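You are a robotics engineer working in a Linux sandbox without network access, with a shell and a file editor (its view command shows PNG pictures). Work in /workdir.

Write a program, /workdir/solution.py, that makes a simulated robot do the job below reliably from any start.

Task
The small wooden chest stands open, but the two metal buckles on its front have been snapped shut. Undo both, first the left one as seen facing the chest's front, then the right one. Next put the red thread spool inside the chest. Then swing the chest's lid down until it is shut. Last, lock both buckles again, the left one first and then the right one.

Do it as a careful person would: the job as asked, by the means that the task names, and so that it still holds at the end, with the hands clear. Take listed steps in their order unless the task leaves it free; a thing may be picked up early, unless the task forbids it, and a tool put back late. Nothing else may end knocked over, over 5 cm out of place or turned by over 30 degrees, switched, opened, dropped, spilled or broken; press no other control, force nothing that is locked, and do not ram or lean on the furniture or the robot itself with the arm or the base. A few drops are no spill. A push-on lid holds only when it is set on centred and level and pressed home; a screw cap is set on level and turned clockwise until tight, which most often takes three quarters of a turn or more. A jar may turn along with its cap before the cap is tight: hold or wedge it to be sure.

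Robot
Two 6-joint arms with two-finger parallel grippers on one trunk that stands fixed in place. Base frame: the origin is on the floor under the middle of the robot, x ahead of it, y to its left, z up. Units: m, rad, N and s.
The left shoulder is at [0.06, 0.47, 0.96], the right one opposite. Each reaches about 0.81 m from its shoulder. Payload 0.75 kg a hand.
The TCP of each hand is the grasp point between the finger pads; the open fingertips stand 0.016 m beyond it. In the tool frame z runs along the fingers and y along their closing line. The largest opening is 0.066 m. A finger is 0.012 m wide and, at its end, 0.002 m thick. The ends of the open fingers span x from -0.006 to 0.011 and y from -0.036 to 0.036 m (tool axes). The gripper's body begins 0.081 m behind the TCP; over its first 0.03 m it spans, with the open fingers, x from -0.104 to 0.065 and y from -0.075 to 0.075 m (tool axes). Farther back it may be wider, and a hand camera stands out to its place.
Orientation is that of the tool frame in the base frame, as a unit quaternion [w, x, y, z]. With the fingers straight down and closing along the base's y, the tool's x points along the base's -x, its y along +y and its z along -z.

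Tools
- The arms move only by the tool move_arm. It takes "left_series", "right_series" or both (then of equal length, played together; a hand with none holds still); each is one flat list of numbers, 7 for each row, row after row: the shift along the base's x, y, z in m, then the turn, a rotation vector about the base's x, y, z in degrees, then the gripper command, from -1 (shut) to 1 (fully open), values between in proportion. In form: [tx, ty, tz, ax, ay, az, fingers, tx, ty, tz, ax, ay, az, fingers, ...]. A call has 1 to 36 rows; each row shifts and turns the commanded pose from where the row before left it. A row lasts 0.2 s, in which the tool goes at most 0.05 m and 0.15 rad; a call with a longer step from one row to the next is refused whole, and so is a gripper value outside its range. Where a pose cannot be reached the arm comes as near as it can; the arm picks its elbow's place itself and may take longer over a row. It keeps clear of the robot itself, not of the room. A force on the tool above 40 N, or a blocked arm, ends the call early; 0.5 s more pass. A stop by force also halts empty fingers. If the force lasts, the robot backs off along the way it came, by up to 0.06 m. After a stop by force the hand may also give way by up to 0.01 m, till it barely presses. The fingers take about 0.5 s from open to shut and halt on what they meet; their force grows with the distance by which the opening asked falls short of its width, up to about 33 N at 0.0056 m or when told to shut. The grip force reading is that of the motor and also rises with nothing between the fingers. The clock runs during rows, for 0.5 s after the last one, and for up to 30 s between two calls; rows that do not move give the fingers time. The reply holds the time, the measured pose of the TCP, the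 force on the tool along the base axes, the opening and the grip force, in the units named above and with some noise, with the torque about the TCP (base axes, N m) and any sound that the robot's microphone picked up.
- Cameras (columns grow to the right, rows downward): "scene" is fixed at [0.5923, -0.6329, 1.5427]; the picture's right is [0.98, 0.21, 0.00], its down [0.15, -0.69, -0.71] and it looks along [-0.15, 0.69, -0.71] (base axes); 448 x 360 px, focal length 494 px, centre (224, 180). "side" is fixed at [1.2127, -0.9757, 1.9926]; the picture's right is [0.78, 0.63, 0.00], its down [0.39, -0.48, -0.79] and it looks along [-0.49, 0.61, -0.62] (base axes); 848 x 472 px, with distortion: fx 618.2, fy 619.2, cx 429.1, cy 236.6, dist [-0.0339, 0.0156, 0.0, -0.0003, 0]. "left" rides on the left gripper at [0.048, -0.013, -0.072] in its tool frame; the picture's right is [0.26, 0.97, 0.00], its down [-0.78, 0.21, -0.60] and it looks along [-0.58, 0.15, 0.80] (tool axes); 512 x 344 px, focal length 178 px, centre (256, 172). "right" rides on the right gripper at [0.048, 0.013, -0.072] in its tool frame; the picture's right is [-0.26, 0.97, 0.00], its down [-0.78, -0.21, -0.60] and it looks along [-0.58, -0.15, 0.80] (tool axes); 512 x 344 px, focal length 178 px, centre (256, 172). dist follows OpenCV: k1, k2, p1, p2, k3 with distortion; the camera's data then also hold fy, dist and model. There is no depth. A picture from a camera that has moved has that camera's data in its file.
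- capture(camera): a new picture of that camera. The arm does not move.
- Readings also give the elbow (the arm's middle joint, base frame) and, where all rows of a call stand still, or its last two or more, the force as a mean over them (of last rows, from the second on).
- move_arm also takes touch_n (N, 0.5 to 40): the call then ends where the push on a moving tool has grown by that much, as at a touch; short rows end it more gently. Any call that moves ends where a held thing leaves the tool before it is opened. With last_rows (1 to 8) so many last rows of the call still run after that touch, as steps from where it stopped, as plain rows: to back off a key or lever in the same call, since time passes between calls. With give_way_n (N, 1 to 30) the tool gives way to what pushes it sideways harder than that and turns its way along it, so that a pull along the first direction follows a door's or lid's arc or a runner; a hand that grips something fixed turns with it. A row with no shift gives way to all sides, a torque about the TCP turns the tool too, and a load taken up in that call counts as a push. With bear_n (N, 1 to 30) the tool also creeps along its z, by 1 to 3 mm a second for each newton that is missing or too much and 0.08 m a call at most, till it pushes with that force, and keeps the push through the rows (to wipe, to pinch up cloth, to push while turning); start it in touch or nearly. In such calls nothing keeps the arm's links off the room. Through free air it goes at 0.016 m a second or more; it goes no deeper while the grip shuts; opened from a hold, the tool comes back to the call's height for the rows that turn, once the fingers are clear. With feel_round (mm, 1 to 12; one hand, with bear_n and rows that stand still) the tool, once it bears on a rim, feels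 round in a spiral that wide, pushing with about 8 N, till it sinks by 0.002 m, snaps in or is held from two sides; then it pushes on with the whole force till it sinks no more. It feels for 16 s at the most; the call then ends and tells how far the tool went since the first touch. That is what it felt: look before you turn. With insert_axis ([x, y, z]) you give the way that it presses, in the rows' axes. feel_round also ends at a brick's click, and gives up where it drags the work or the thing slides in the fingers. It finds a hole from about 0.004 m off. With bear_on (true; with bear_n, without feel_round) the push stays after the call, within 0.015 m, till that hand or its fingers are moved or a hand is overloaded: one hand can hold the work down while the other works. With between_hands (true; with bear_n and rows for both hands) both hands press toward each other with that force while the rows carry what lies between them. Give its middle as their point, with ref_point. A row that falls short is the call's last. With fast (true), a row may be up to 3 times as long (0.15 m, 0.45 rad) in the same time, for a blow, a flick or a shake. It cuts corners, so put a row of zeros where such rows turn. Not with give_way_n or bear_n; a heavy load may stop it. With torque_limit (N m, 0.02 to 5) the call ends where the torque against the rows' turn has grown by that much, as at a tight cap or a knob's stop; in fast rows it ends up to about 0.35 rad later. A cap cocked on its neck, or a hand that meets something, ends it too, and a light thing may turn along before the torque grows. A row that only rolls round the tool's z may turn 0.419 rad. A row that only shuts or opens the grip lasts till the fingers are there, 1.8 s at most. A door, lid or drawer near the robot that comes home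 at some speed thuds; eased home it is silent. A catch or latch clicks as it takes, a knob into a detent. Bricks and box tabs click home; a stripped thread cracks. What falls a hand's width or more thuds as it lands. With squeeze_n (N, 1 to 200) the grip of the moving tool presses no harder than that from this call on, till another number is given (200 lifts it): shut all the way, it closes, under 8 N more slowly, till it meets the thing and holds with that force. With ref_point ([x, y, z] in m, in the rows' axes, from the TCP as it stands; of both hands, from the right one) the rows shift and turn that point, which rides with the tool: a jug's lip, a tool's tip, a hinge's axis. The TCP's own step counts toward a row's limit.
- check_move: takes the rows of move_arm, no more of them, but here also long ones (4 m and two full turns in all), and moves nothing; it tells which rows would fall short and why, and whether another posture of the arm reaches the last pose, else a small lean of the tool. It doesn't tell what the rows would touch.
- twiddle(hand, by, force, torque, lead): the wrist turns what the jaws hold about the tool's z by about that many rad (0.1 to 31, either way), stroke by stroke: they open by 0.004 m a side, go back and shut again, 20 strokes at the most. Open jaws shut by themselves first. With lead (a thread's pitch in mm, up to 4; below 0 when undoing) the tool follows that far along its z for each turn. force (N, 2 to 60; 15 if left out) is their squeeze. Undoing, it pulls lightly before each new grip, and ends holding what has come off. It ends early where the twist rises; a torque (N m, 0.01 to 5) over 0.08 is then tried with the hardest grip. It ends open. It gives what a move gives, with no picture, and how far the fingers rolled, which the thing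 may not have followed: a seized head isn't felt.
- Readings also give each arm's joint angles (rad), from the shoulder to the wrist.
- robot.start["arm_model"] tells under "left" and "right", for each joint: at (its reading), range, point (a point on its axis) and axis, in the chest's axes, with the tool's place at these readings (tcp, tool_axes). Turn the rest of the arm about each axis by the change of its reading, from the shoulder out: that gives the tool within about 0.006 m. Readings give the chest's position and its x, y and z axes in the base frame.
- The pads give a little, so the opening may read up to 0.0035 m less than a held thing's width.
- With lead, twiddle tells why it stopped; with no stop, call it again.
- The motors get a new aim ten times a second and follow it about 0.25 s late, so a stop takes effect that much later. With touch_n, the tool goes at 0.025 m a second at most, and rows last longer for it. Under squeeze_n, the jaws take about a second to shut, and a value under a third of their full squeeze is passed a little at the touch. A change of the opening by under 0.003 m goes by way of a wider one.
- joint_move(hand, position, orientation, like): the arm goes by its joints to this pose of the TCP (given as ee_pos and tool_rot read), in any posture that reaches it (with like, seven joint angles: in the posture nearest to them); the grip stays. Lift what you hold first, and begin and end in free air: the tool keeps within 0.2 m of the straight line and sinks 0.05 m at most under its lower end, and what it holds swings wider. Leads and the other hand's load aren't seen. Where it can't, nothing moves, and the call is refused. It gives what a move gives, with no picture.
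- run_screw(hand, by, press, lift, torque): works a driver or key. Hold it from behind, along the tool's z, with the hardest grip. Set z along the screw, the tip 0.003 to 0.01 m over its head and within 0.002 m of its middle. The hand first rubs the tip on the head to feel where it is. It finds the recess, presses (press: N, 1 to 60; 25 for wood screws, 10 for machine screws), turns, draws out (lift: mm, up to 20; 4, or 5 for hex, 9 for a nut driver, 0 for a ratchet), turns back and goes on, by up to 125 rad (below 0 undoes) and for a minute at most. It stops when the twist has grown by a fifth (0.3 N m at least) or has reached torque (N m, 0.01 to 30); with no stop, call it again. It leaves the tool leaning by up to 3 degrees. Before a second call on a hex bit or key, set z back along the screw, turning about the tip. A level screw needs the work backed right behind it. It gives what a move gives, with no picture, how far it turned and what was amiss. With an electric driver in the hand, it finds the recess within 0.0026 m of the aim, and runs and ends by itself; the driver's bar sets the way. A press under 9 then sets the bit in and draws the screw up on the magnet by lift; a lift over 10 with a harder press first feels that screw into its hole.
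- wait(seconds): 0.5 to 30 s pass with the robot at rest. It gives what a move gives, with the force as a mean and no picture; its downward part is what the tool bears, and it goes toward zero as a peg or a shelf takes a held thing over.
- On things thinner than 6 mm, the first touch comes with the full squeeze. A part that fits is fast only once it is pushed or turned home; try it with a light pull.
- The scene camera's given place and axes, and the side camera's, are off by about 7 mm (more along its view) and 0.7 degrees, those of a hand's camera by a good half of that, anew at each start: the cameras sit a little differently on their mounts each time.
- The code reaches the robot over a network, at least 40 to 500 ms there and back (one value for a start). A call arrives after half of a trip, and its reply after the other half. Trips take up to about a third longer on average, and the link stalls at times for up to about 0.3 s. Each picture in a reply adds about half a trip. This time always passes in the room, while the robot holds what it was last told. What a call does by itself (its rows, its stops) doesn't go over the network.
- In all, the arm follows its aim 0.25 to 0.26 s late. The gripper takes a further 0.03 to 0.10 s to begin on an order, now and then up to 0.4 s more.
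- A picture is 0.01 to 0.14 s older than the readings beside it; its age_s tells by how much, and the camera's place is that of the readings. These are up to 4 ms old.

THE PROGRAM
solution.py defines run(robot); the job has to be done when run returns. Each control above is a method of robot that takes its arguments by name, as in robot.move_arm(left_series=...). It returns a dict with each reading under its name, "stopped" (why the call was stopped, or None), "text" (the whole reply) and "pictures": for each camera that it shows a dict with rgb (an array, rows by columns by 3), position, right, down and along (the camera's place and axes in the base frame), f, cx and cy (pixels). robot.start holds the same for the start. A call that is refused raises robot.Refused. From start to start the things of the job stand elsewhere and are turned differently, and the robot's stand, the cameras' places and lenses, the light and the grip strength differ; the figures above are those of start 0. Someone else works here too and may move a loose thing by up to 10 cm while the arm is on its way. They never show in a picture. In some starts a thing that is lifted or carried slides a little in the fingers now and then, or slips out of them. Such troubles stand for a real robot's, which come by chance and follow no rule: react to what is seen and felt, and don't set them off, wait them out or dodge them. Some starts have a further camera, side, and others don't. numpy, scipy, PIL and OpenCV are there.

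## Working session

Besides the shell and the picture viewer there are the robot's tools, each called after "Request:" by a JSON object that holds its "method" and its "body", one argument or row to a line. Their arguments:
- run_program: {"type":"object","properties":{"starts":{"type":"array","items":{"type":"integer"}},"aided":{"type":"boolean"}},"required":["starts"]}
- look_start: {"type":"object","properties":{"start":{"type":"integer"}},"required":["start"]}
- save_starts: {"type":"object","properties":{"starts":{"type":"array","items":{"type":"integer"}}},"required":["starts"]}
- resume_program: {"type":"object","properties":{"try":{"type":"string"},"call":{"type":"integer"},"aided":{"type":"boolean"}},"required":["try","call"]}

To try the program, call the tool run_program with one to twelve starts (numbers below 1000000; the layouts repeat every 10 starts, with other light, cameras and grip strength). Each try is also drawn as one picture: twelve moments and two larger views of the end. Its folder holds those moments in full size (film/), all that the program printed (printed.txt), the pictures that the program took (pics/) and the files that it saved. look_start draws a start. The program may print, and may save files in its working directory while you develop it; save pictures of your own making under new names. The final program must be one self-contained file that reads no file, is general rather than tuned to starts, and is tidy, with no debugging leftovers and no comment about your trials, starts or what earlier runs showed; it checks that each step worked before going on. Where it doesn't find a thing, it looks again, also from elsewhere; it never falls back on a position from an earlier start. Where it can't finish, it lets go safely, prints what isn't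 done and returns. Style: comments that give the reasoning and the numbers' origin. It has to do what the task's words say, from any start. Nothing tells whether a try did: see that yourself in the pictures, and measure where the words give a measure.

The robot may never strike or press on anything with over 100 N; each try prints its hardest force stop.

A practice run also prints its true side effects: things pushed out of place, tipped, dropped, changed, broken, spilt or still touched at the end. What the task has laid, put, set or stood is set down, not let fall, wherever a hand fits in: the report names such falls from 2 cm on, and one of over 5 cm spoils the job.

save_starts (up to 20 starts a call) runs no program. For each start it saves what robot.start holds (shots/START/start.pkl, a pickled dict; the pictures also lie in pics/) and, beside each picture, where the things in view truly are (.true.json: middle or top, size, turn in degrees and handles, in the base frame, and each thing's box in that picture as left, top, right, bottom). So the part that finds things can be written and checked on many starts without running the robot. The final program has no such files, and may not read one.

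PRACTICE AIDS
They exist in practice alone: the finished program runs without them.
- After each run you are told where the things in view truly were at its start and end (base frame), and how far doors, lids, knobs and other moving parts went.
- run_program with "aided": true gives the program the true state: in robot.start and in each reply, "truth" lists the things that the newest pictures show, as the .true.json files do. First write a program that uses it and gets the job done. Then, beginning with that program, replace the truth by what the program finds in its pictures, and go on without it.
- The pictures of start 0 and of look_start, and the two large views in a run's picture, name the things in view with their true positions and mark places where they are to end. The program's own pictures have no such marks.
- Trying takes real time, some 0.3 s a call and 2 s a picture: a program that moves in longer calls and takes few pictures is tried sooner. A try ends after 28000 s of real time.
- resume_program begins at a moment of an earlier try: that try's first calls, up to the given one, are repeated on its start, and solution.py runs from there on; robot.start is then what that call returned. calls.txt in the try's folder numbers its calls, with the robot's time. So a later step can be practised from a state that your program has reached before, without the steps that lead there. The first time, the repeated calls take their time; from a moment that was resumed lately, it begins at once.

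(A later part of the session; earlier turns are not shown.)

Request:
{"method": "run_program", "body": {
  "starts": [44,50,51,52,54,55,56,57],
  "aided": true
}}

```text
start 44: the program ran to its end; ended at 328 s after 202 calls; force stops 0; side effects: none; picture: runs/022_start44/film.png
truly, at the start (base frame, m): left chest buckle middle [0.417, 0.059, 0.842], turned to 170.0 degrees (shut 170.0, open 0.0); right chest buckle middle [0.652, -0.177, 0.842], turned to 170.0 degrees (shut 170.0, open 0.0); thread spool middle [0.472, -0.042, 0.781], turned 163.0 degrees; wooden chest middle [0.601, 0.007, 0.833], turned -45.0 degrees; chest lid middle [0.685, 0.091, 0.992], turned to 95.0 degrees (shut 0.0, open 95.0); sponge middle [0.495, 0.58, 1.029]; water jug middle [0.382, 0.75, 1.085], turned 155.0 degrees; left lid strap middle [0.555, 0.19, 1.039], turned to 88.0 degrees (shut 0.0, open -100.0); top right pine drawer middle [0.56, 0.628, 0.872], slid to 0.0 (shut 0.0, open 0.3)
truly, at the end (base frame, m): left chest buckle middle [0.419, 0.061, 0.842], turned to 170.0 degrees (shut 170.0, open 0.0); right chest buckle middle [0.652, -0.176, 0.842], turned to 169.9 degrees (shut 170.0, open 0.0); thread spool middle [0.638, -0.077, 0.893], turned -178.0 degrees; wooden chest middle [0.602, 0.008, 0.833], turned -46.0 degrees; chest lid middle [0.602, 0.008, 0.932], turned to -0.0 degrees (shut 0.0, open 95.0); right lid strap middle [0.654, -0.175, 0.861], turned to 0.1 degrees (shut 0.0, open -100.0); notions box lid middle [0.678, -0.068, 0.863], turned -45.0 degrees; sponge middle [0.495, 0.58, 1.029]; right chest handle middle [0.728, -0.157, 0.829], turned to -50.0 degrees (shut -50.0, open 78.0); notions box lid middle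 [0.677, -0.068, 0.811], turned -45.0 degrees; water jug middle [0.382, 0.75, 1.085], turned 155.0 degrees; notions box middle [0.584, 0.026, 0.793], turned -45.0 degrees; left lid strap middle [0.421, 0.063, 0.861], turned to 0.2 degrees (shut 0.0, open -100.0); top right pine drawer middle [0.56, 0.628, 0.872], slid to 0.0 (shut 0.0, open 0.3)
truly, parts that move: left chest buckle turns from 170 (shut) to 0 (open) degrees: 170 at the start, -0 to 170 on the way, 170 at the end; right chest buckle turns from 170 (shut) to 0 (open) degrees: 170 at the start, 1.2 to 170 on the way, 169.9 at the end; chest lid turns from 0 (shut) to 95 (open) degrees: 95 at the start, -0 to 95 on the way, -0 at the end; left lid strap turns from 0 (shut) to -100 (open) degrees: 88 at the start, -39.9 to 88.9 on the way, 0.2 at the end; top right pine drawer slides from 0 (shut) to 300 (open) mm: 0 at the start, 0 to 0 on the way, 0 at the end; left chest handle turns from -50 (shut) to 78 (open) degrees: -0.2 at the start, -2.3 to -0.2 on the way, -2.3 at the end; right chest handle turns from -50 (shut) to 78 (open) degrees: -50 at the start, -50 to -50 on the way, -50 at the end; right lid strap turns from 0 (shut) to -100 (open) degrees: 88 at the start, -35.9 to 89 on the way, 0.1 at the end
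The job is done.

start 50: the program ran to its end; ended at 325 s after 198 calls; force stops 0; side effects: none; picture: runs/022_start50/film.png
truly, at the start (base frame, m): left chest buckle middle [0.382, 0.023, 0.842], turned to 170.0 degrees (shut 170.0, open 0.0); right chest buckle middle [0.617, -0.212, 0.842], turned to 170.0 degrees (shut 170.0, open 0.0); thread spool middle [0.439, -0.073, 0.781], turned -19.0 degrees; wooden chest middle [0.565, -0.029, 0.833], turned -45.0 degrees; chest lid middle [0.65, 0.056, 0.992], turned to 95.0 degrees (shut 0.0, open 95.0); sponge middle [0.46, 0.544, 1.029]; water jug middle [0.346, 0.714, 1.085], turned 155.0 degrees; top right pine drawer middle [0.525, 0.592, 0.872], slid to 0.0 (shut 0.0, open 0.3); left lid strap middle [0.52, 0.154, 1.039], turned to 88.0 degrees (shut 0.0, open -100.0); spray bottle trigger middle [0.582, 0.8, 1.238], turned to -0.0 degrees (shut 0.0, open 20.0)
truly, at the end (base frame, m): left chest buckle middle [0.382, 0.026, 0.842], turned to 170.0 degrees (shut 170.0, open 0.0); right chest buckle middle [0.616, -0.211, 0.842], turned to 169.9 degrees (shut 170.0, open 0.0); thread spool middle [0.602, -0.114, 0.893], turned 1.0 degrees; wooden chest middle [0.565, -0.027, 0.833], turned -45.0 degrees; chest lid middle [0.566, -0.026, 0.934], turned to 1.1 degrees (shut 0.0, open 95.0); right lid strap middle [0.656, -0.184, 0.917], turned to 99.1 degrees (shut 0.0, open -100.0); sponge middle [0.46, 0.544, 1.029]; water jug middle [0.346, 0.714, 1.085], turned 155.0 degrees; notions box lid middle [0.641, -0.103, 0.863], turned -45.0 degrees; right chest handle middle [0.691, -0.191, 0.829], turned to -50.0 degrees (shut -50.0, open 78.0); notions box middle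 [0.548, -0.009, 0.793], turned -45.0 degrees; left lid strap middle [0.42, 0.056, 0.91], turned to 90.4 degrees (shut 0.0, open -100.0); top right pine drawer middle [0.525, 0.592, 0.872], slid to 0.0 (shut 0.0, open 0.3)
truly, parts that move: left chest buckle turns from 170 (shut) to 0 (open) degrees: 170 at the start, 0.8 to 170 on the way, 170 at the end; right chest buckle turns from 170 (shut) to 0 (open) degrees: 170 at the start, -0 to 170 on the way, 169.9 at the end; chest lid turns from 0 (shut) to 95 (open) degrees: 95 at the start, 1.1 to 95 on the way, 1.1 at the end; top right pine drawer slides from 0 (shut) to 300 (open) mm: 0 at the start, 0 to 0 on the way, 0 at the end; left lid strap turns from 0 (shut) to -100 (open) degrees: 88 at the start, 56.5 to 93.5 on the way, 90.4 at the end; spray bottle trigger turns from 0 (shut) to 20 (open) degrees: -0 at the start, -0 to -0 on the way, -0 at the end; left chest handle turns from -50 (shut) to 78 (open) degrees: -0.2 at the start, -1.5 to -0.2 on the way, -1.5 at the end; right chest handle turns from -50 (shut) to 78 (open) degrees: -50 at the start, -50 to -50 on the way, -50 at the end
The job is done.

start 51: the program ran to its end; ended at 299 s after 207 calls; force stops 0; side effects: none; picture: runs/022_start51/film.png
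truly, at the start (base frame, m): left chest buckle middle [0.417, 0.059, 0.842], turned to 170.0 degrees (shut 170.0, open 0.0); right chest buckle middle [0.652, -0.177, 0.842], turned to 170.0 degrees (shut 170.0, open 0.0); thread spool middle [0.537, -0.122, 0.781], turned -174.0 degrees; wooden chest middle [0.601, 0.007, 0.833], turned -45.0 degrees; chest lid middle [0.685, 0.091, 0.992], turned to 95.0 degrees (shut 0.0, open 95.0); sponge middle [0.495, 0.58, 1.029]; water jug middle [0.382, 0.75, 1.085], turned 155.0 degrees; left lid strap middle [0.555, 0.19, 1.039], turned to 88.0 degrees (shut 0.0, open -100.0); top right pine drawer middle [0.56, 0.628, 0.872], slid to 0.0 (shut 0.0, open 0.3)
truly, at the end (base frame, m): left chest buckle middle [0.42, 0.062, 0.842], turned to 170.0 degrees (shut 170.0, open 0.0); right chest buckle middle [0.652, -0.176, 0.842], turned to 169.9 degrees (shut 170.0, open 0.0); thread spool middle [0.641, -0.075, 0.893], turned -164.0 degrees; wooden chest middle [0.603, 0.009, 0.833], turned -46.0 degrees; chest lid middle [0.603, 0.009, 0.932], turned to -0.0 degrees (shut 0.0, open 95.0); right lid strap middle [0.654, -0.174, 0.861], turned to -0.3 degrees (shut 0.0, open -100.0); notions box lid middle [0.678, -0.067, 0.863], turned -46.0 degrees; right chest handle middle [0.728, -0.156, 0.829], turned to -50.0 degrees (shut -50.0, open 78.0); sponge middle [0.495, 0.58, 1.029]; water jug middle [0.382, 0.75, 1.085], turned 155.0 degrees; notions box middle [0.585, 0.027, 0.793], turned -46.0 degrees; left lid strap middle [0.421, 0.064, 0.861], turned to -0.1 degrees (shut 0.0, open -100.0); top right pine drawer middle [0.56, 0.628, 0.872], slid to 0.0 (shut 0.0, open 0.3)
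truly, parts that move: left chest buckle turns from 170 (shut) to 0 (open) degrees: 170 at the start, 2.6 to 170 on the way, 170 at the end; right chest buckle turns from 170 (shut) to 0 (open) degrees: 170 at the start, -0 to 170 on the way, 169.9 at the end; chest lid turns from 0 (shut) to 95 (open) degrees: 95 at the start, -0 to 95 on the way, -0 at the end; left lid strap turns from 0 (shut) to -100 (open) degrees: 88 at the start, -20.3 to 88.4 on the way, -0.1 at the end; top right pine drawer slides from 0 (shut) to 300 (open) mm: 0 at the start, 0 to 0 on the way, 0 at the end; left chest handle turns from -50 (shut) to 78 (open) degrees: -0.2 at the start, -1.8 to -0.2 on the way, -1.8 at the end; right chest handle turns from -50 (shut) to 78 (open) degrees: -50 at the start, -50 to -50 on the way, -50 at the end; right lid strap turns from 0 (shut) to -100 (open) degrees: 88 at the start, -19.8 to 88.4 on the way, -0.3 at the end
The job is done.

start 52: the program ran to its end; ended at 314 s after 193 calls; force stops 0; side effects: none; picture: runs/022_start52/film.png
truly, at the start (base frame, m): left chest buckle middle [0.415, 0.063, 0.842], turned to 170.0 degrees (shut 170.0, open 0.0); right chest buckle middle [0.651, -0.172, 0.842], turned to 170.0 degrees (shut 170.0, open 0.0); thread spool middle [0.519, -0.078, 0.781], turned -67.0 degrees; wooden chest middle [0.598, 0.012, 0.833], turned -45.0 degrees; chest lid middle [0.683, 0.096, 0.992], turned to 95.0 degrees (shut 0.0, open 95.0); left lid strap middle [0.552, 0.194, 1.039], turned to 88.0 degrees (shut 0.0, open -100.0); left chest handle middle [0.424, 0.149, 0.845], turned to -0.2 degrees (shut -50.0, open 78.0)
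truly, at the end (base frame, m): left chest buckle middle [0.417, 0.068, 0.842], turned to 170.0 degrees (shut 170.0, open 0.0); right chest buckle middle [0.646, -0.174, 0.842], turned to 169.9 degrees (shut 170.0, open 0.0); thread spool middle [0.636, -0.071, 0.893], turned -78.0 degrees; wooden chest middle [0.599, 0.011, 0.833], turned -46.0 degrees; chest lid middle [0.6, 0.012, 0.932], turned to -0.0 degrees (shut 0.0, open 95.0); right lid strap middle [0.648, -0.172, 0.861], turned to -0.3 degrees (shut 0.0, open -100.0); sponge middle [0.46, 0.544, 1.029]; notions box lid middle [0.674, -0.066, 0.863], turned -46.0 degrees; water jug middle [0.346, 0.714, 1.085], turned 155.0 degrees; right chest handle middle [0.722, -0.155, 0.829], turned to -50.0 degrees (shut -50.0, open 78.0); notions box middle [0.582, 0.03, 0.793], turned -46.0 degrees; left lid strap middle [0.419, 0.069, 0.861], turned to 0.3 degrees (shut 0.0, open -100.0); top right pine drawer middle [0.525, 0.592, 0.872], slid to 0.0 (shut 0.0, open 0.3); kettle switch middle [0.227, 0.881, 1.051], turned to 0.0 degrees (shut 0.0, open 14.0)
truly, parts that move: left chest buckle turns from 170 (shut) to 0 (open) degrees: 170 at the start, 0.6 to 170 on the way, 170 at the end; right chest buckle turns from 170 (shut) to 0 (open) degrees: 170 at the start, -0 to 170 on the way, 169.9 at the end; chest lid turns from 0 (shut) to 95 (open) degrees: 95 at the start, -0 to 95 on the way, -0 at the end; left lid strap turns from 0 (shut) to -100 (open) degrees: 88 at the start, -16.2 to 88.9 on the way, 0.3 at the end; left chest handle turns from -50 (shut) to 78 (open) degrees: -0.2 at the start, -2.1 to -0.2 on the way, -2.1 at the end; top right pine drawer slides from 0 (shut) to 300 (open) mm: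 0 at the start, 0 to 0 on the way, 0 at the end; right chest handle turns from -50 (shut) to 78 (open) degrees: -50 at the start, -50 to -50 on the way, -50 at the end; right lid strap turns from 0 (shut) to -100 (open) degrees: 88 at the start, -28 to 88.9 on the way, -0.3 at the end
The job is done.

start 54: the program ran to its end; ended at 335 s after 190 calls; force stops 0; side effects: none; picture: runs/022_start54/film.png
truly, at the start (base frame, m): left chest buckle middle [0.417, 0.059, 0.842], turned to 170.0 degrees (shut 170.0, open 0.0); right chest buckle middle [0.652, -0.177, 0.842], turned to 170.0 degrees (shut 170.0, open 0.0); thread spool middle [0.472, -0.042, 0.781], turned 163.0 degrees; wooden chest middle [0.601, 0.007, 0.833], turned -45.0 degrees; chest lid middle [0.685, 0.091, 0.992], turned to 95.0 degrees (shut 0.0, open 95.0); sponge middle [0.495, 0.58, 1.029]; water jug middle [0.382, 0.75, 1.085], turned 155.0 degrees; left lid strap middle [0.555, 0.19, 1.039], turned to 88.0 degrees (shut 0.0, open -100.0); top right pine drawer middle [0.56, 0.628, 0.872], slid to 0.0 (shut 0.0, open 0.3)
truly, at the end (base frame, m): left chest buckle middle [0.418, 0.06, 0.842], turned to 170.0 degrees (shut 170.0, open 0.0); right chest buckle middle [0.652, -0.178, 0.842], turned to 169.9 degrees (shut 170.0, open 0.0); thread spool middle [0.64, -0.077, 0.893], turned -178.0 degrees; wooden chest middle [0.601, 0.006, 0.833], turned -46.0 degrees; chest lid middle [0.602, 0.007, 0.932], turned to -0.0 degrees (shut 0.0, open 95.0); right lid strap middle [0.654, -0.176, 0.861], turned to 0.3 degrees (shut 0.0, open -100.0); notions box lid middle [0.677, -0.07, 0.863], turned -45.0 degrees; sponge middle [0.495, 0.58,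 1.029]; right chest handle middle [0.727, -0.158, 0.829], turned to -50.0 degrees (shut -50.0, open 78.0); water jug middle [0.382, 0.75, 1.085], turned 155.0 degrees; notions box middle [0.584, 0.025, 0.793], turned -45.0 degrees; left lid strap middle [0.42, 0.062, 0.861], turned to 0.3 degrees (shut 0.0, open -100.0); top right pine drawer middle [0.56, 0.628, 0.872], slid to 0.0 (shut 0.0, open 0.3)
truly, parts that move: left chest buckle turns from 170 (shut) to 0 (open) degrees: 170 at the start, 0.2 to 170 on the way, 170 at the end; right chest buckle turns from 170 (shut) to 0 (open) degrees: 170 at the start, -0 to 170 on the way, 169.9 at the end; chest lid turns from 0 (shut) to 95 (open) degrees: 95 at the start, -0 to 95 on the way, -0 at the end; left lid strap turns from 0 (shut) to -100 (open) degrees: 88 at the start, -25 to 88.9 on the way, 0.3 at the end; top right pine drawer slides from 0 (shut) to 300 (open) mm: 0 at the start, 0 to 0 on the way, 0 at the end; left chest handle turns from -50 (shut) to 78 (open) degrees: -0.2 at the start, -2.3 to -0.2 on the way, -2.3 at the end; right chest handle turns from -50 (shut) to 78 (open) degrees: -50 at the start, -50 to -50 on the way, -50 at the end; right lid strap turns from 0 (shut) to -100 (open) degrees: 88 at the start, -23.8 to 88.8 on the way, 0.3 at the end
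The job is done.

start 55: the program ran to its end; ended at 320 s after 202 calls; force stops 0; side effects: none; picture: runs/022_start55/film.png
truly, at the start (base frame, m): left chest buckle middle [0.382, 0.023, 0.842], turned to 170.0 degrees (shut 170.0, open 0.0); right chest buckle middle [0.617, -0.212, 0.842], turned to 170.0 degrees (shut 170.0, open 0.0); thread spool middle [0.385, -0.032, 0.781], turned -76.0 degrees; wooden chest middle [0.565, -0.029, 0.833], turned -45.0 degrees; chest lid middle [0.65, 0.056, 0.992], turned to 95.0 degrees (shut 0.0, open 95.0); sponge middle [0.46, 0.544, 1.029]; water jug middle [0.346, 0.714, 1.085], turned 155.0 degrees; top right pine drawer middle [0.525, 0.592, 0.872], slid to 0.0 (shut 0.0, open 0.3); left lid strap middle [0.52, 0.154, 1.039], turned to 88.0 degrees (shut 0.0, open -100.0); left chest handle middle [0.391, 0.109, 0.845], turned to -0.2 degrees (shut -50.0, open 78.0); spray bottle trigger middle [0.582, 0.8, 1.238], turned to -0.0 degrees (shut 0.0, open 20.0); kettle switch middle [0.227, 0.881, 1.051], turned to 0.0 degrees (shut 0.0, open 14.0)
truly, at the end (base frame, m): left chest buckle middle [0.382, 0.024, 0.842], turned to 170.0 degrees (shut 170.0, open 0.0); right chest buckle middle [0.616, -0.213, 0.842], turned to 169.9 degrees (shut 170.0, open 0.0); thread spool middle [0.603, -0.112, 0.893], turned -67.0 degrees; wooden chest middle [0.565, -0.029, 0.833], turned -45.0 degrees; chest lid middle [0.566, -0.029, 0.932], turned to -0.0 degrees (shut 0.0, open 95.0); right lid strap middle [0.618, -0.211, 0.861], turned to 0.3 degrees (shut 0.0, open -100.0); sponge middle [0.46, 0.544, 1.029]; notions box lid middle [0.641, -0.105, 0.863], turned -46.0 degrees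; water jug middle [0.346, 0.714, 1.085], turned 155.0 degrees; right chest handle middle [0.691, -0.194, 0.829], turned to -50.0 degrees (shut -50.0, open 78.0); notions box middle [0.548, -0.011, 0.793], turned -45.0 degrees; left lid strap middle [0.384, 0.026, 0.861], turned to 0.4 degrees (shut 0.0, open -100.0); top right pine drawer middle [0.525, 0.592, 0.872], slid to 0.0 (shut 0.0, open 0.3)
truly, parts that move: left chest buckle turns from 170 (shut) to 0 (open) degrees: 170 at the start, 3 to 170 on the way, 170 at the end; right chest buckle turns from 170 (shut) to 0 (open) degrees: 170 at the start, 5.4 to 170 on the way, 169.9 at the end; chest lid turns from 0 (shut) to 95 (open) degrees: 95 at the start, -0 to 95 on the way, -0 at the end; top right pine drawer slides from 0 (shut) to 300 (open) mm: 0 at the start, 0 to 0 on the way, 0 at the end; left lid strap turns from 0 (shut) to -100 (open) degrees: 88 at the start, -26.4 to 88.4 on the way, 0.4 at the end; left chest handle turns from -50 (shut) to 78 (open) degrees: -0.2 at the start, -2.3 to -0.2 on the way, -2.3 at the end; spray bottle trigger turns from 0 (shut) to 20 (open) degrees: -0 at the start, -0 to -0 on the way, -0 at the end; kettle switch turns from 0 (shut) to 14 (open) degrees: 0 at the start, 0 to 0 on the way, 0 at the end
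The job is done.

start 56: the program ran to its end; ended at 330 s after 191 calls; force stops 0; side effects: none; picture: runs/022_start56/film.png
truly, at the start (base frame, m): left chest buckle middle [0.382, 0.023, 0.842], turned to 170.0 degrees (shut 170.0, open 0.0); right chest buckle middle [0.617, -0.212, 0.842], turned to 170.0 degrees (shut 170.0, open 0.0); thread spool middle [0.518, -0.155, 0.781], turned 87.0 degrees; wooden chest middle [0.565, -0.029, 0.833], turned -45.0 degrees; chest lid middle [0.65, 0.056, 0.992], turned to 95.0 degrees (shut 0.0, open 95.0); sponge middle [0.46, 0.544, 1.029]; water jug middle [0.346, 0.714, 1.085], turned 155.0 degrees; top right pine drawer middle [0.525, 0.592, 0.872], slid to 0.0 (shut 0.0, open 0.3); left lid strap middle [0.52, 0.154, 1.039], turned to 88.0 degrees (shut 0.0, open -100.0); spray bottle trigger middle [0.582, 0.8, 1.238], turned to -0.0 degrees (shut 0.0, open 20.0); spray bottle middle [0.615, 0.785, 1.148], turned -25.0 degrees
truly, at the end (base frame, m): left chest buckle middle [0.383, 0.023, 0.842], turned to 170.0 degrees (shut 170.0, open 0.0); right chest buckle middle [0.618, -0.212, 0.842], turned to 169.9 degrees (shut 170.0, open 0.0); thread spool middle [0.603, -0.111, 0.893], turned 77.0 degrees; wooden chest middle [0.566, -0.029, 0.833], turned -45.0 degrees; chest lid middle [0.567, -0.028, 0.932], turned to -0.0 degrees (shut 0.0, open 95.0); right lid strap middle [0.62, -0.211, 0.861], turned to -0.2 degrees (shut 0.0, open -100.0); sponge middle [0.46, 0.544, 1.029]; water jug middle [0.346, 0.714, 1.085], turned 155.0 degrees; notions box lid middle [0.643, -0.104, 0.863], turned -45.0 degrees; right chest handle middle [0.693, -0.192, 0.829], turned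 to -50.0 degrees (shut -50.0, open 78.0); notions box middle [0.549, -0.01, 0.793], turned -45.0 degrees; left lid strap middle [0.385, 0.025, 0.861], turned to 0.5 degrees (shut 0.0, open -100.0); top right pine drawer middle [0.525, 0.592, 0.872], slid to 0.0 (shut 0.0, open 0.3)
truly, parts that move: left chest buckle turns from 170 (shut) to 0 (open) degrees: 170 at the start, 2.2 to 170 on the way, 170 at the end; right chest buckle turns from 170 (shut) to 0 (open) degrees: 170 at the start, -0 to 170 on the way, 169.9 at the end; chest lid turns from 0 (shut) to 95 (open) degrees: 95 at the start, -0 to 95 on the way, -0 at the end; top right pine drawer slides from 0 (shut) to 300 (open) mm: 0 at the start, 0 to 0 on the way, 0 at the end; left lid strap turns from 0 (shut) to -100 (open) degrees: 88 at the start, -13 to 88.6 on the way, 0.5 at the end; spray bottle trigger turns from 0 (shut) to 20 (open) degrees: -0 at the start, -0 to -0 on the way, -0 at the end; left chest handle turns from -50 (shut) to 78 (open) degrees: -0.2 at the start, -2.2 to -0.2 on the way, -2.2 at the end; right chest handle turns from -50 (shut) to 78 (open) degrees: -50 at the start, -50 to -50 on the way, -50 at the end
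The job is done.

start 57: the program ran to its end; ended at 720 s after 580 calls; force stops 0; side effects: none; picture: runs/022_start57/film.png
truly, at the start (base frame, m): left chest buckle middle [0.382, 0.023, 0.842], turned to 170.0 degrees (shut 170.0, open 0.0); right chest buckle middle [0.617, -0.212, 0.842], turned to 170.0 degrees (shut 170.0, open 0.0); thread spool middle [0.552, -0.205, 0.781], turned 58.0 degrees; wooden chest middle [0.565, -0.029, 0.833], turned -45.0 degrees; chest lid middle [0.65, 0.056, 0.992], turned to 95.0 degrees (shut 0.0, open 95.0); sponge middle [0.46, 0.544, 1.029]; water jug middle [0.346, 0.714, 1.085], turned 155.0 degrees; top right pine drawer middle [0.525, 0.592, 0.872], slid to 0.0 (shut 0.0, open 0.3); left lid strap middle [0.52, 0.154, 1.039], turned to 88.0 degrees (shut 0.0, open -100.0); spray bottle trigger middle [0.582, 0.8, 1.238], turned to -0.0 degrees (shut 0.0, open 20.0); spray bottle middle [0.615, 0.785, 1.148], turned -25.0 degrees
truly, at the end (base frame, m): left chest buckle middle [0.385, 0.031, 0.842], turned to 170.0 degrees (shut 170.0, open 0.0); right chest buckle middle [0.616, -0.209, 0.81], turned to 7.2 degrees (shut 170.0, open 0.0); thread spool middle [0.602, -0.109, 0.893], turned 57.0 degrees; wooden chest middle [0.567, -0.025, 0.833], turned -46.0 degrees; chest lid middle [0.568, -0.024, 0.934], turned to 1.1 degrees (shut 0.0, open 95.0); left lid strap middle [0.423, 0.061, 0.91], turned to 90.5 degrees (shut 0.0, open -100.0); left chest handle middle [0.396, 0.117, 0.844], turned to -1.8 degrees (shut -50.0, open 78.0); sponge middle [0.46, 0.544, 1.029]; water jug middle [0.346, 0.714, 1.085], turned 155.0 degrees; notions box middle [0.55, -0.006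, 0.793], turned -46.0 degrees; notions box lid middle [0.642, -0.102, 0.863], turned -46.0 degrees; right lid strap middle [0.655, -0.183, 0.919], turned to 101.5 degrees (shut 0.0, open -100.0); top right pine drawer middle [0.525, 0.592, 0.872], slid to 0.0 (shut 0.0, open 0.3); right chest handle middle [0.691, -0.191, 0.829], turned to -50.0 degrees (shut -50.0, open 78.0)
truly, parts that move: left chest buckle turns from 170 (shut) to 0 (open) degrees: 170 at the start, -0 to 170 on the way, 170 at the end; right chest buckle turns from 170 (shut) to 0 (open) degrees: 170 at the start, 7.2 to 170 on the way, 7.2 at the end; chest lid turns from 0 (shut) to 95 (open) degrees: 95 at the start, 1.1 to 95 on the way, 1.1 at the end; top right pine drawer slides from 0 (shut) to 300 (open) mm: 0 at the start, 0 to 0 on the way, 0 at the end; left lid strap turns from 0 (shut) to -100 (open) degrees: 88 at the start, 56.1 to 92.7 on the way, 90.5 at the end; spray bottle trigger turns from 0 (shut) to 20 (open) degrees: -0 at the start, -0 to -0 on the way, -0 at the end; left chest handle turns from -50 (shut) to 78 (open) degrees: -0.2 at the start, -1.8 to -0.2 on the way, -1.8 at the end; right chest handle turns from -50 (shut) to 78 (open) degrees: -50 at the start, -50 to -50 on the way, -50 at the end
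Stopped: the left buckle doesn't go all the way.
Not done: lock the left buckle, lock the right buckle.
```

```bash
cd /workdir && grep -H BIAS runs/022_*/dbg.txt; for s in 50 57; do echo == $s; grep -n -E 'BIAS|lid|strap|FAILED|thud' runs/022_start$s/dbg.txt | cut -c1-200 | head -50; done
```

```text
runs/022_start44/dbg.txt:BIAS 15
runs/022_start50/dbg.txt:BIAS 19
runs/022_start51/dbg.txt:BIAS -9
runs/022_start52/dbg.txt:BIAS -9
runs/022_start54/dbg.txt:BIAS -9
runs/022_start55/dbg.txt:BIAS 15
runs/022_start56/dbg.txt:BIAS -9
runs/022_start57/dbg.txt:BIAS 19
== 50
105:  = spool_in_hand slide 0
113:   > c79 lid_angle r to [ 100. -220.  220.] miss [-1.2 -1.7  9. ] | dq [-330  -96  334  732 -388 -907] err [  3 -23   1 -21   1  14] lag [ 3 49 -3 -4  6  4] F [16  4  1] gap 60.5
114:24 c80 t134 lid_angle right tip [  98.8 -221.7  229. ] gap 60.5 | L=95 LB=1 LLS=88 RB=1 RLS=88 C(0.565 -0.029 -45) S[ 87.  -34.6 133. ] tilt 0
116:25 c81 t134 lid_angle scene | L=95 LB=1 LLS=88 RB=1 RLS=88 C(0.565 -0.029 -45) S[ 87.  -34.6 133. ] tilt 0
118:  = lid_angle [] 95.0
120:26 c83 t143 take_lid left tip [-301.5    1.6  299.5] gap 66.1 | L=95 LB=1 LLS=88 RB=1 RLS=88 C(0.565 -0.029 -45) S[ 87.  -34.6 133. ] tilt 0
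122:   > c85 take_lid l to [-208.   110.1  210.3] miss [0.5 0.2 2.1] | dq [-189  254 -247 -217  -50  114] err [ -3  -4  -4 -10   5   6] lag [ 2  1 16  4  6 -4] F [-10   3   6] gap 66.1
124:27 c86 t151 take_lid left tip [-207.5  110.3  212.4] gap 66.1 | L=95 LB=1 LLS=88 RB=1 RLS=88 C(0.565 -0.029 -45) S[ 87.  -34.6 133. ] tilt 0
126:   > c87 take_lid l to [-162.   110.1  210.3] miss [ 0.5 -0.2  0.9] | dq [  46   88 -151   53   71  -20] err [ 0 -2 -3 -5  5  5] lag [-2  1 16 -4 -3  4] F [-10   7   4] gap 66.1
127:BIAS 19
128:  = swing_lid by -24.1
129:   > c89 swing_lid l to [-162.    82.5  213.8] miss [-1.4  0.8 -2.2] | dq [  79  -29   39  101    6 -481] err [-2 -1  5  1  2 -1] lag [-3 38 -4 -4 -3  4] F [11 -5 -9] gap 40.1
130:   > c90 lid_angle r to [ 100. -220.  220.] miss [ 0.1 -1.2  2. ] | dq [  0  32 -13   6  14 -21] err [-1 -8  5  1 -3 -2] lag [ 3  4 17 -4 -3  4] F [-13  -3  -2] gap 60.5
131:28 c91 t162 lid_angle right tip [ 100.1 -221.2  222. ] gap 60.5 | L=74 LB=1 LLS=84 RB=1 RLS=83 C(0.565 -0.029 -45) S[ 87.  -34.6 133. ] tilt 0
133:29 c92 t162 lid_angle scene | L=74 LB=1 LLS=83 RB=1 C(0.565 -0.029 -45) S[ 87.  -34.6 133. ] tilt 0
135:  = lid_angle [] 74.0
136:   FAILED the lid hasn't followed the left hand ['run', 'run', 'persist', 'shut_lid', 'hand_over']
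137:  = swing_lid by -16.0
138:   > c93 swing_lid l to [-162.    64.3  209.7] miss [-1.2 -4.4 -4.2] | dq [  53    5   12   63  -15 -319] err [ 9  3  8  5 -1 -4] lag [-3  0 -4 -4  6  4] F [ 3 -2  5] gap 40.3
145:   > c101 lid_angle r to [ 100. -220.  220.] miss [-0.6 -0.4 -0.3] | dq [ -465  -115   323   809  -382 -1064] err [  2  -1  -1 -15   2   7] lag [ 3  4 -3 -4  6  4] F [2 0 7] gap 65.9
146:31 c102 t185 lid_angle right tip [  99.4 -220.4  219.7] gap 65.9 | L=1 LB=1 LLS=90 RB=1 RLS=94 C(0.565 -0.027 -45) S[ 87.  -36.1 133. ] tilt 0
148:32 c103 t185 lid_angle scene | L=1 LB=1 LLS=90 RB=1 RLS=94 C(0.565 -0.027 -45) S[ 87.  -36.1 133. ] tilt 0
150:  = lid_angle [] 0.0
== 57
103:  = spool_in_hand slide 0
111:   > c77 lid_angle r to [ 100. -220.  220.] miss [-1.2 -0.6  6.9] | dq [-346 -110  346  761 -400 -947] err [  2 -17   1  -3   2 -11] lag [ 2 49 -4 -4  6  4] F [15  6  0] gap 59.8
112:24 c78 t112 lid_angle right tip [  98.8 -220.6  226.9] gap 59.8 | L=95 LB=3 LLS=88 RB=7 RLS=88 C(0.565 -0.029 -45) S[ 84.9 -32.5 133. ] tilt 0
114:25 c79 t112 lid_angle scene | L=95 LB=3 LLS=88 RB=7 RLS=88 C(0.565 -0.029 -45) S[ 84.9 -32.5 133. ] tilt 0
116:  = lid_angle [] 95.0
118:26 c81 t120 take_lid left tip [-301.     1.7  299.7] gap 65.9 | L=95 LB=3 LLS=88 RB=7 RLS=88 C(0.565 -0.029 -45) S[ 84.9 -32.5 133. ] tilt 0
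120:   > c83 take_lid l to [-208.   110.1  210.3] miss [-0.2 -0.4  0.7] | dq [-191  257 -249 -216  -53  112] err [ 1 -5  1 -2  7  3] lag [ 2  1 16  4  6 -4] F [-9  4  6] gap 65.9
122:27 c84 t127 take_lid left tip [-208.2  109.7  211. ] gap 65.9 | L=95 LB=3 LLS=88 RB=7 RLS=88 C(0.565 -0.029 -45) S[ 84.9 -32.5 133. ] tilt 0
124:   > c85 take_lid l to [-162.   110.1  210.3] miss [0.6 0.6 0.6] | dq [  43   84 -142   63   63  -28] err [-2  0 -4 -5  2  7] lag [-2  1 16 -4 -3  4] F [-10   6   4] gap 65.9
125:BIAS 19
126:  = swing_lid by -24.1
127:   > c87 swing_lid l to [-162.    82.3  213.8] miss [-0.9  0.6 -1.6] | dq [  82  -28   38  101    3 -480] err [ 0 -2  4  3  5  1] lag [-3 38 -4 -4 -3  4] F [11 -6 -8] gap 40.3
128:   > c88 lid_angle r to [ 100. -220.  220.] miss [ 0.3 -1.   1.5] | dq [  1  23 -11  -9   9   8] err [-2 -5  1 -4  2 -1] lag [ 2  4 16  4 -3 -4] F [-13  -4  -2] gap 59.8
129:28 c89 t137 lid_angle right tip [ 100.3 -221.   221.5] gap 59.8 | L=73 LB=3 LLS=83 RB=7 RLS=83 C(0.565 -0.029 -45) S[ 84.9 -32.5 133. ] tilt 0
131:29 c90 t137 lid_angle scene | L=73 LB=3 LLS=83 RB=7 RLS=83 C(0.565 -0.029 -45) S[ 84.9 -32.5 133. ] tilt 0
133:  = lid_angle [] 74.0
134:   FAILED the lid hasn't followed the left hand ['run', 'run', 'persist', 'shut_lid', 'hand_over']
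135:  = swing_lid by -16.0
136:   > c91 swing_lid l to [-162.    64.2  209.7] miss [-0.4 -3.9 -5.4] | dq [  55    6   13   71  -18 -324] err [ 7  8  4  2 -1 -7] lag [-3  1 -4 -4  6  4] F [ 1 -2  5] gap 40.1
143:   > c99 lid_angle r to [ 100. -220.  220.] miss [-0.9  0.7  1.3] | dq [ -476  -127   336   826  -399 -1098] err [  5  -2  -4 -18  -1   9] lag [ 2  4 -4 -4  6  4] F [2 0 6] gap 65.7
144:31 c100 t158 lid_angle right tip [  99.1 -219.3  221.3] gap 65.7 | L=1 LB=3 LLS=90 RB=7 RLS=96 C(0.565 -0.027 -45) S[ 84.9 -33.9 133. ] tilt 0
146:32 c101 t158 lid_angle scene | L=1 LB=3 LLS=90 RB=7 RLS=96 C(0.565 -0.027 -45) S[ 84.9 -33.9 133. ] tilt 0
148:  = lid_angle [] 0.0
283:   FAILED the left buckle doesn't go all the way ['<module>', 'run', 'run', 'persist', 'swing_buckle']
419:   FAILED the left buckle doesn't go all the way ['<module>', 'run', 'run', 'persist', 'swing_buckle']
551:   FAILED the left buckle doesn't go all the way ['<module>', 'run', 'run', 'persist', 'swing_buckle']
681:   FAILED the left buckle doesn't go all the way ['<module>', 'run', 'run', 'persist', 'swing_buckle']
808:   FAILED the left buckle doesn't go all the way ['<module>', 'run', 'run', 'persist', 'swing_buckle']
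```

View /workdir/runs/022_start50/film.png

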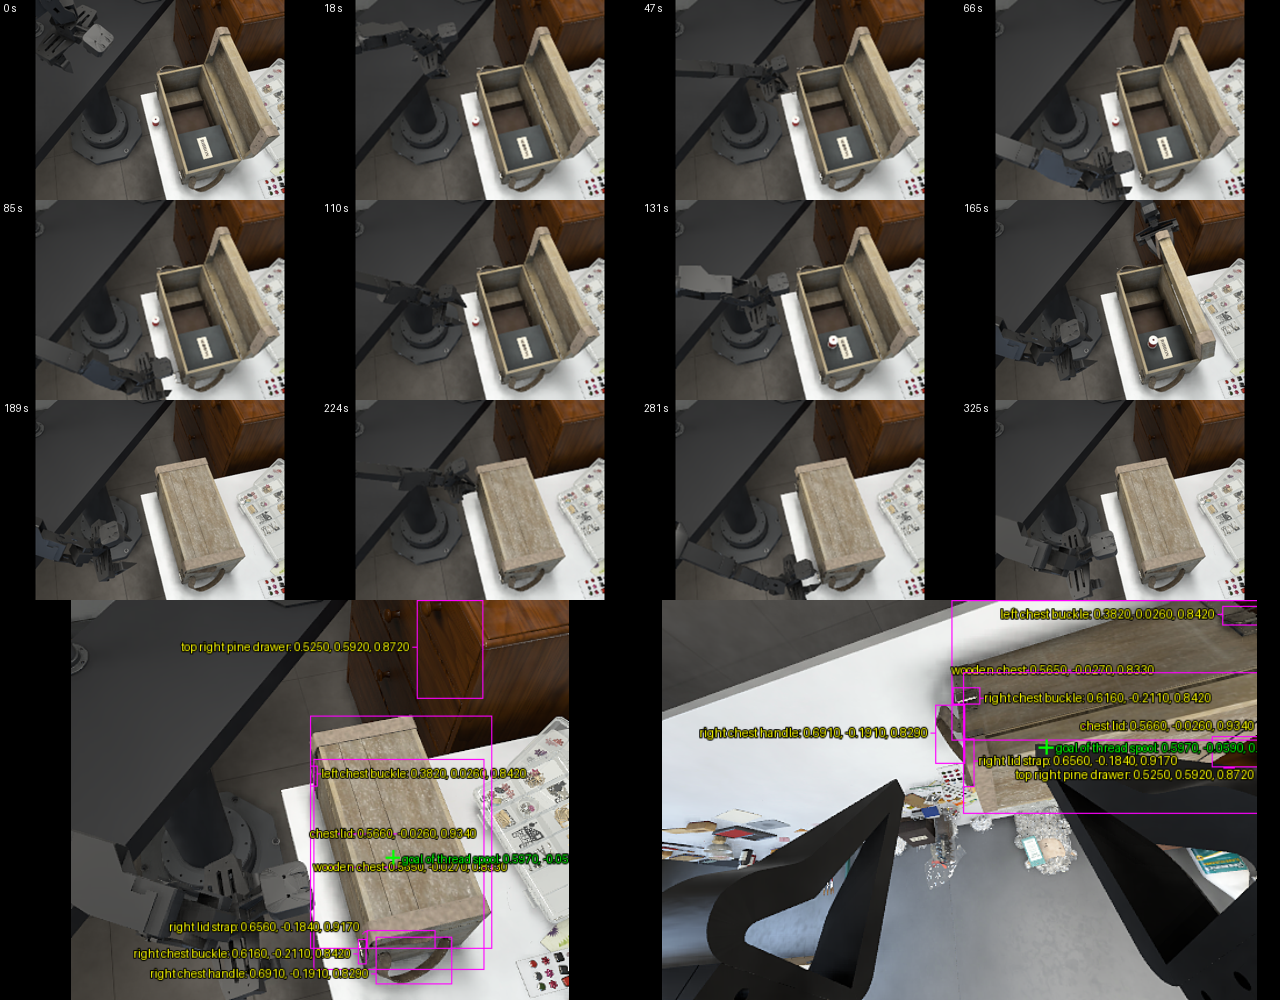

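```bash
cd /workdir && sed -n '150,290p' runs/022_start57/dbg.txt | grep -E '= |click|pinch|FAILED|buckle_angle right' | cut -c1-170 | head -60; echo; sed -n '150,290p' runs/022_start50/dbg.txt | grep -E '= |click|pinch|FAILED' | cut -c1-170; for s in 44 51 52 54 55 56; do echo -n "$s: "; grep -E 'BIAS|swing_lid by|lid_angle' runs/022_start$s/dbg.txt | grep -E '^[0-9]+ c.*right tip|= lid_angle|BIAS|swing_lid by' | sed -E 's/.* L=([0-9-]+).*/T\1/; s/.*= lid_angle \[\] /s/' | tr '\n' ' '; echo; done; grep -H -E 'FAILED|thud' runs/022_*/dbg.txt | cut -c1-160
```

```text
34 c105 t169 buckle_angle right tip [-167.1 -139.7  128.8] gap 65.7 | L=1 LB=3 LLS=90 RB=7 RLS=96 C(0.565 -0.027 -45) S[ 84.9 -33.9 133. ] tilt 0
35 c107 t171 buckle_angle right tip [-166.9 -140.    75.1] gap 65.7 | L=1 LB=3 LLS=90 RB=7 RLS=96 C(0.565 -0.027 -45) S[ 84.9 -33.9 133. ] tilt 0
  = buckle_angle ['left'] 11.0
      pinch at [-167.6  -92.1   42.8] gap 36.3
  = pull_loop ['left', 11.0, 118.0, 0.0] False
37 c117 t183 buckle_angle right tip [-168.4 -133.5  142. ] gap 65.9 | L=1 LB=-0 LLS=90 RB=7 RLS=97 C(0.565 -0.027 -45) S[ 84.9 -33.9 133. ] tilt 0
38 c119 t185 buckle_angle right tip [-165.7 -137.8   76.1] gap 65.9 | L=1 LB=-0 LLS=90 RB=7 RLS=97 C(0.565 -0.027 -45) S[ 84.9 -33.9 133. ] tilt 0
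  = buckle_angle ['left'] 6.0
      pinch at [-167.6  -91.2   42.8] gap 36.5
  = pull_loop ['left', 6.0, 118.0, 0.0] False
40 c129 t198 buckle_angle right tip [-167.9 -133.3  140.7] gap 65.9 | L=1 LB=14 LLS=90 RB=7 RLS=98 C(0.565 -0.027 -45) S[ 84.9 -33.9 133. ] tilt 0
41 c131 t200 buckle_angle right tip [-166.7 -139.4   75.4] gap 65.9 | L=1 LB=14 LLS=90 RB=7 RLS=98 C(0.565 -0.027 -45) S[ 84.9 -33.9 133. ] tilt 0
  = buckle_angle ['left'] 22.0
      pinch at [-167.8  -96.9   43.7] gap 0.0
  = pull_loop ['left', 22.0, 118.0, 0.0] True
43 c139 t212 buckle_angle right tip [-166.  -138.   134.1] gap 65.7 | L=1 LB=0 LLS=90 RB=7 RLS=98 C(0.565 -0.027 -45) S[ 85.6 -33.2 133. ] tilt 0
44 c141 t214 buckle_angle right tip [-167.  -139.    74.8] gap 65.7 | L=1 LB=0 LLS=90 RB=7 RLS=98 C(0.565 -0.027 -45) S[ 85.6 -33.2 133. ] tilt 0
  = buckle_angle ['left'] 6.0
      pinch at [-167.5  -89.5   42.6] gap 37.6
  = pull_loop ['left', 6.0, 118.0, 0.002] False
46 c151 t226 buckle_angle right tip [-168.1 -132.9  144.5] gap 66.1 | L=1 LB=25 LLS=90 RB=7 RLS=98 C(0.565 -0.027 -45) S[ 85.6 -33.2 133. ] tilt 0
47 c153 t228 buckle_angle right tip [-165.8 -139.8   75.3] gap 66.1 | L=1 LB=25 LLS=90 RB=7 RLS=98 C(0.565 -0.027 -45) S[ 85.6 -33.2 133. ] tilt 0
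  = buckle_angle ['left'] 27.0
      pinch at [-167.3  -96.5   43.8] gap 37.2
  = pull_loop ['left', 27.0, 118.0, 0.002] False
49 c163 t242 buckle_angle right tip [-167.3 -133.3  139.6] gap 66.0 | L=1 LB=61 LLS=90 RB=7 RLS=99 C(0.565 -0.027 -45) S[ 85.6 -33.2 133. ] tilt 0
50 c165 t243 buckle_angle right tip [-164.8 -138.6   74.3] gap 66.0 | L=1 LB=61 LLS=90 RB=7 RLS=99 C(0.565 -0.027 -45) S[ 85.6 -33.2 133. ] tilt 0
  = buckle_angle ['left'] 56.0
      pinch at [-167.  -104.8   50.6] gap 37.3
  = pull_loop ['left', 56.0, 118.0, 0.002] False
52 c174 t256 buckle_angle right tip [-165.3 -137.   134. ] gap 66.2 | L=1 LB=123 LLS=90 RB=7 RLS=99 C(0.565 -0.027 -45) S[ 85.6 -33.2 133. ] tilt 0
53 c176 t257 buckle_angle right tip [-166.8 -138.3   74.4] gap 66.2 | L=1 LB=123 LLS=90 RB=7 RLS=99 C(0.565 -0.027 -45) S[ 85.6 -33.2 133. ] tilt 0
  = buckle_angle ['left'] 117.0
   ! 181 move_arm push_loop t 264.2 ['heard: click']
  = push_loop ['left', 117.0, 172.0, 0.002] None
55 c184 t266 buckle_angle right tip [-164.6 -138.6  135. ] gap 66.0 | L=1 LB=170 LLS=90 RB=7 RLS=100 C(0.565 -0.027 -45) S[ 85.6 -33.2 133. ] tilt 0
56 c186 t268 buckle_angle right tip [-165.3 -139.4   76.4] gap 66.0 | L=1 LB=170 LLS=90 RB=7 RLS=100 C(0.565 -0.027 -45) S[ 85.6 -33.2 133. ] tilt 0
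  = buckle_angle ['left'] 157.0
  = push_loop ['left', 157.0, 172.0, 0.002] None
58 c195 t280 buckle_angle right tip [-174.9 -151.5  137.9] gap 66.1 | L=1 LB=170 LLS=90 RB=7 RLS=100 C(0.565 -0.027 -45) S[ 85.6 -33.2 133. ] tilt 0
59 c197 t281 buckle_angle right tip [-175.9 -156.7   70.9] gap 66.1 | L=1 LB=170 LLS=90 RB=7 RLS=100 C(0.565 -0.027 -45) S[ 85.6 -33.2 133. ] tilt 0
  = buckle_angle ['left'] 156.0
   FAILED the left buckle doesn't go all the way ['<module>', 'run', 'run', 'persist', 'swing_buckle']

  = lid_angle [] 0.0
  = buckle_angle ['left'] 2.0
      pinch at [-167.3  -90.7   41.4] gap 37.3
  = pull_loop ['left', 2.0, 118.0, 0.0] False
  = buckle_angle ['left'] 124.0
   ! 125 move_arm push_loop t 224.3 ['heard: click']
  = push_loop ['left', 124.0, 172.0, 0.0] None
  = buckle_angle ['left'] 165.0
  = buckle_angle ['right'] 10.0
      pinch at [167.4 -92.7  41. ] gap 37.4
  = pull_loop ['right', 10.0, 118.0, 0.0] False
  = buckle_angle ['right'] 9.0
      pinch at [166.9 -90.9  42.4] gap 37.5
  = pull_loop ['right', 9.0, 118.0, 0.0] False
  = buckle_angle ['right'] 27.0
      pinch at [167.  -98.1  44.8] gap 37.4
  = pull_loop ['right', 27.0, 118.0, 0.0] False
  = buckle_angle ['right'] 55.0
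      pinch at [ 166.9 -105.4   49.8] gap 37.5
  = pull_loop ['right', 55.0, 118.0, 0.0] False
  = buckle_angle ['right'] 125.0
   ! 189 move_arm push_loop t 313.9 ['heard: click']
  = push_loop ['right', 125.0, 172.0, 0.0] None
  = buckle_angle ['right'] 158.0
44: T95 s95.0 BIAS 15   = swing_lid by -28.1 T53 s54.0   = swing_lid by -10.0 T44 s45.0 T-0 s0.0 
51: T95 s95.0 BIAS -9   = swing_lid by -52.1 T32 s33.0   = swing_lid by 11.0 T39 s40.0 T-0 s0.0 
52: T95 s95.0 BIAS -9   = swing_lid by -52.1 T33 s34.0   = swing_lid by 10.0 T41 s43.0 T-0 s0.0 
54: T95 s95.0 BIAS -9   = swing_lid by -52.1 T32 s33.0   = swing_lid by 11.0 T40 s42.0 T-0 s0.0 
55: T95 s95.0 BIAS 15   = swing_lid by -28.1 T63 s64.0   = swing_lid by -20.0 T36 s37.0 T-0 s0.0 
56: T95 s95.0 BIAS -9   = swing_lid by -52.1 T33 s34.0   = swing_lid by 10.0 T44 s45.0 T-0 s0.0 
runs/022_start44/dbg.txt:   ! 109 move_arm lower_lid t 198.5 ['heard: thud']
runs/022_start50/dbg.txt:   FAILED the lid hasn't followed the left hand ['run', 'run', 'persist', 'shut_lid', 'hand_over']
runs/022_start54/dbg.txt:   ! 111 move_arm withdraw t 214.4 ['heard: thud']
runs/022_start57/dbg.txt:   FAILED the lid hasn't followed the left hand ['run', 'run', 'persist', 'shut_lid', 'hand_over']
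runs/022_start57/dbg.txt:   FAILED the left buckle doesn't go all the way ['<module>', 'run', 'run', 'persist', 'swing_buckle']
runs/022_start57/dbg.txt:   FAILED the left buckle doesn't go all the way ['<module>', 'run', 'run', 'persist', 'swing_buckle']
runs/022_start57/dbg.txt:   FAILED the left buckle doesn't go all the way ['<module>', 'run', 'run', 'persist', 'swing_buckle']
runs/022_start57/dbg.txt:   FAILED the left buckle doesn't go all the way ['<module>', 'run', 'run', 'persist', 'swing_buckle']
runs/022_start57/dbg.txt:   FAILED the left buckle doesn't go all the way ['<module>', 'run', 'run', 'persist', 'swing_buckle']
```

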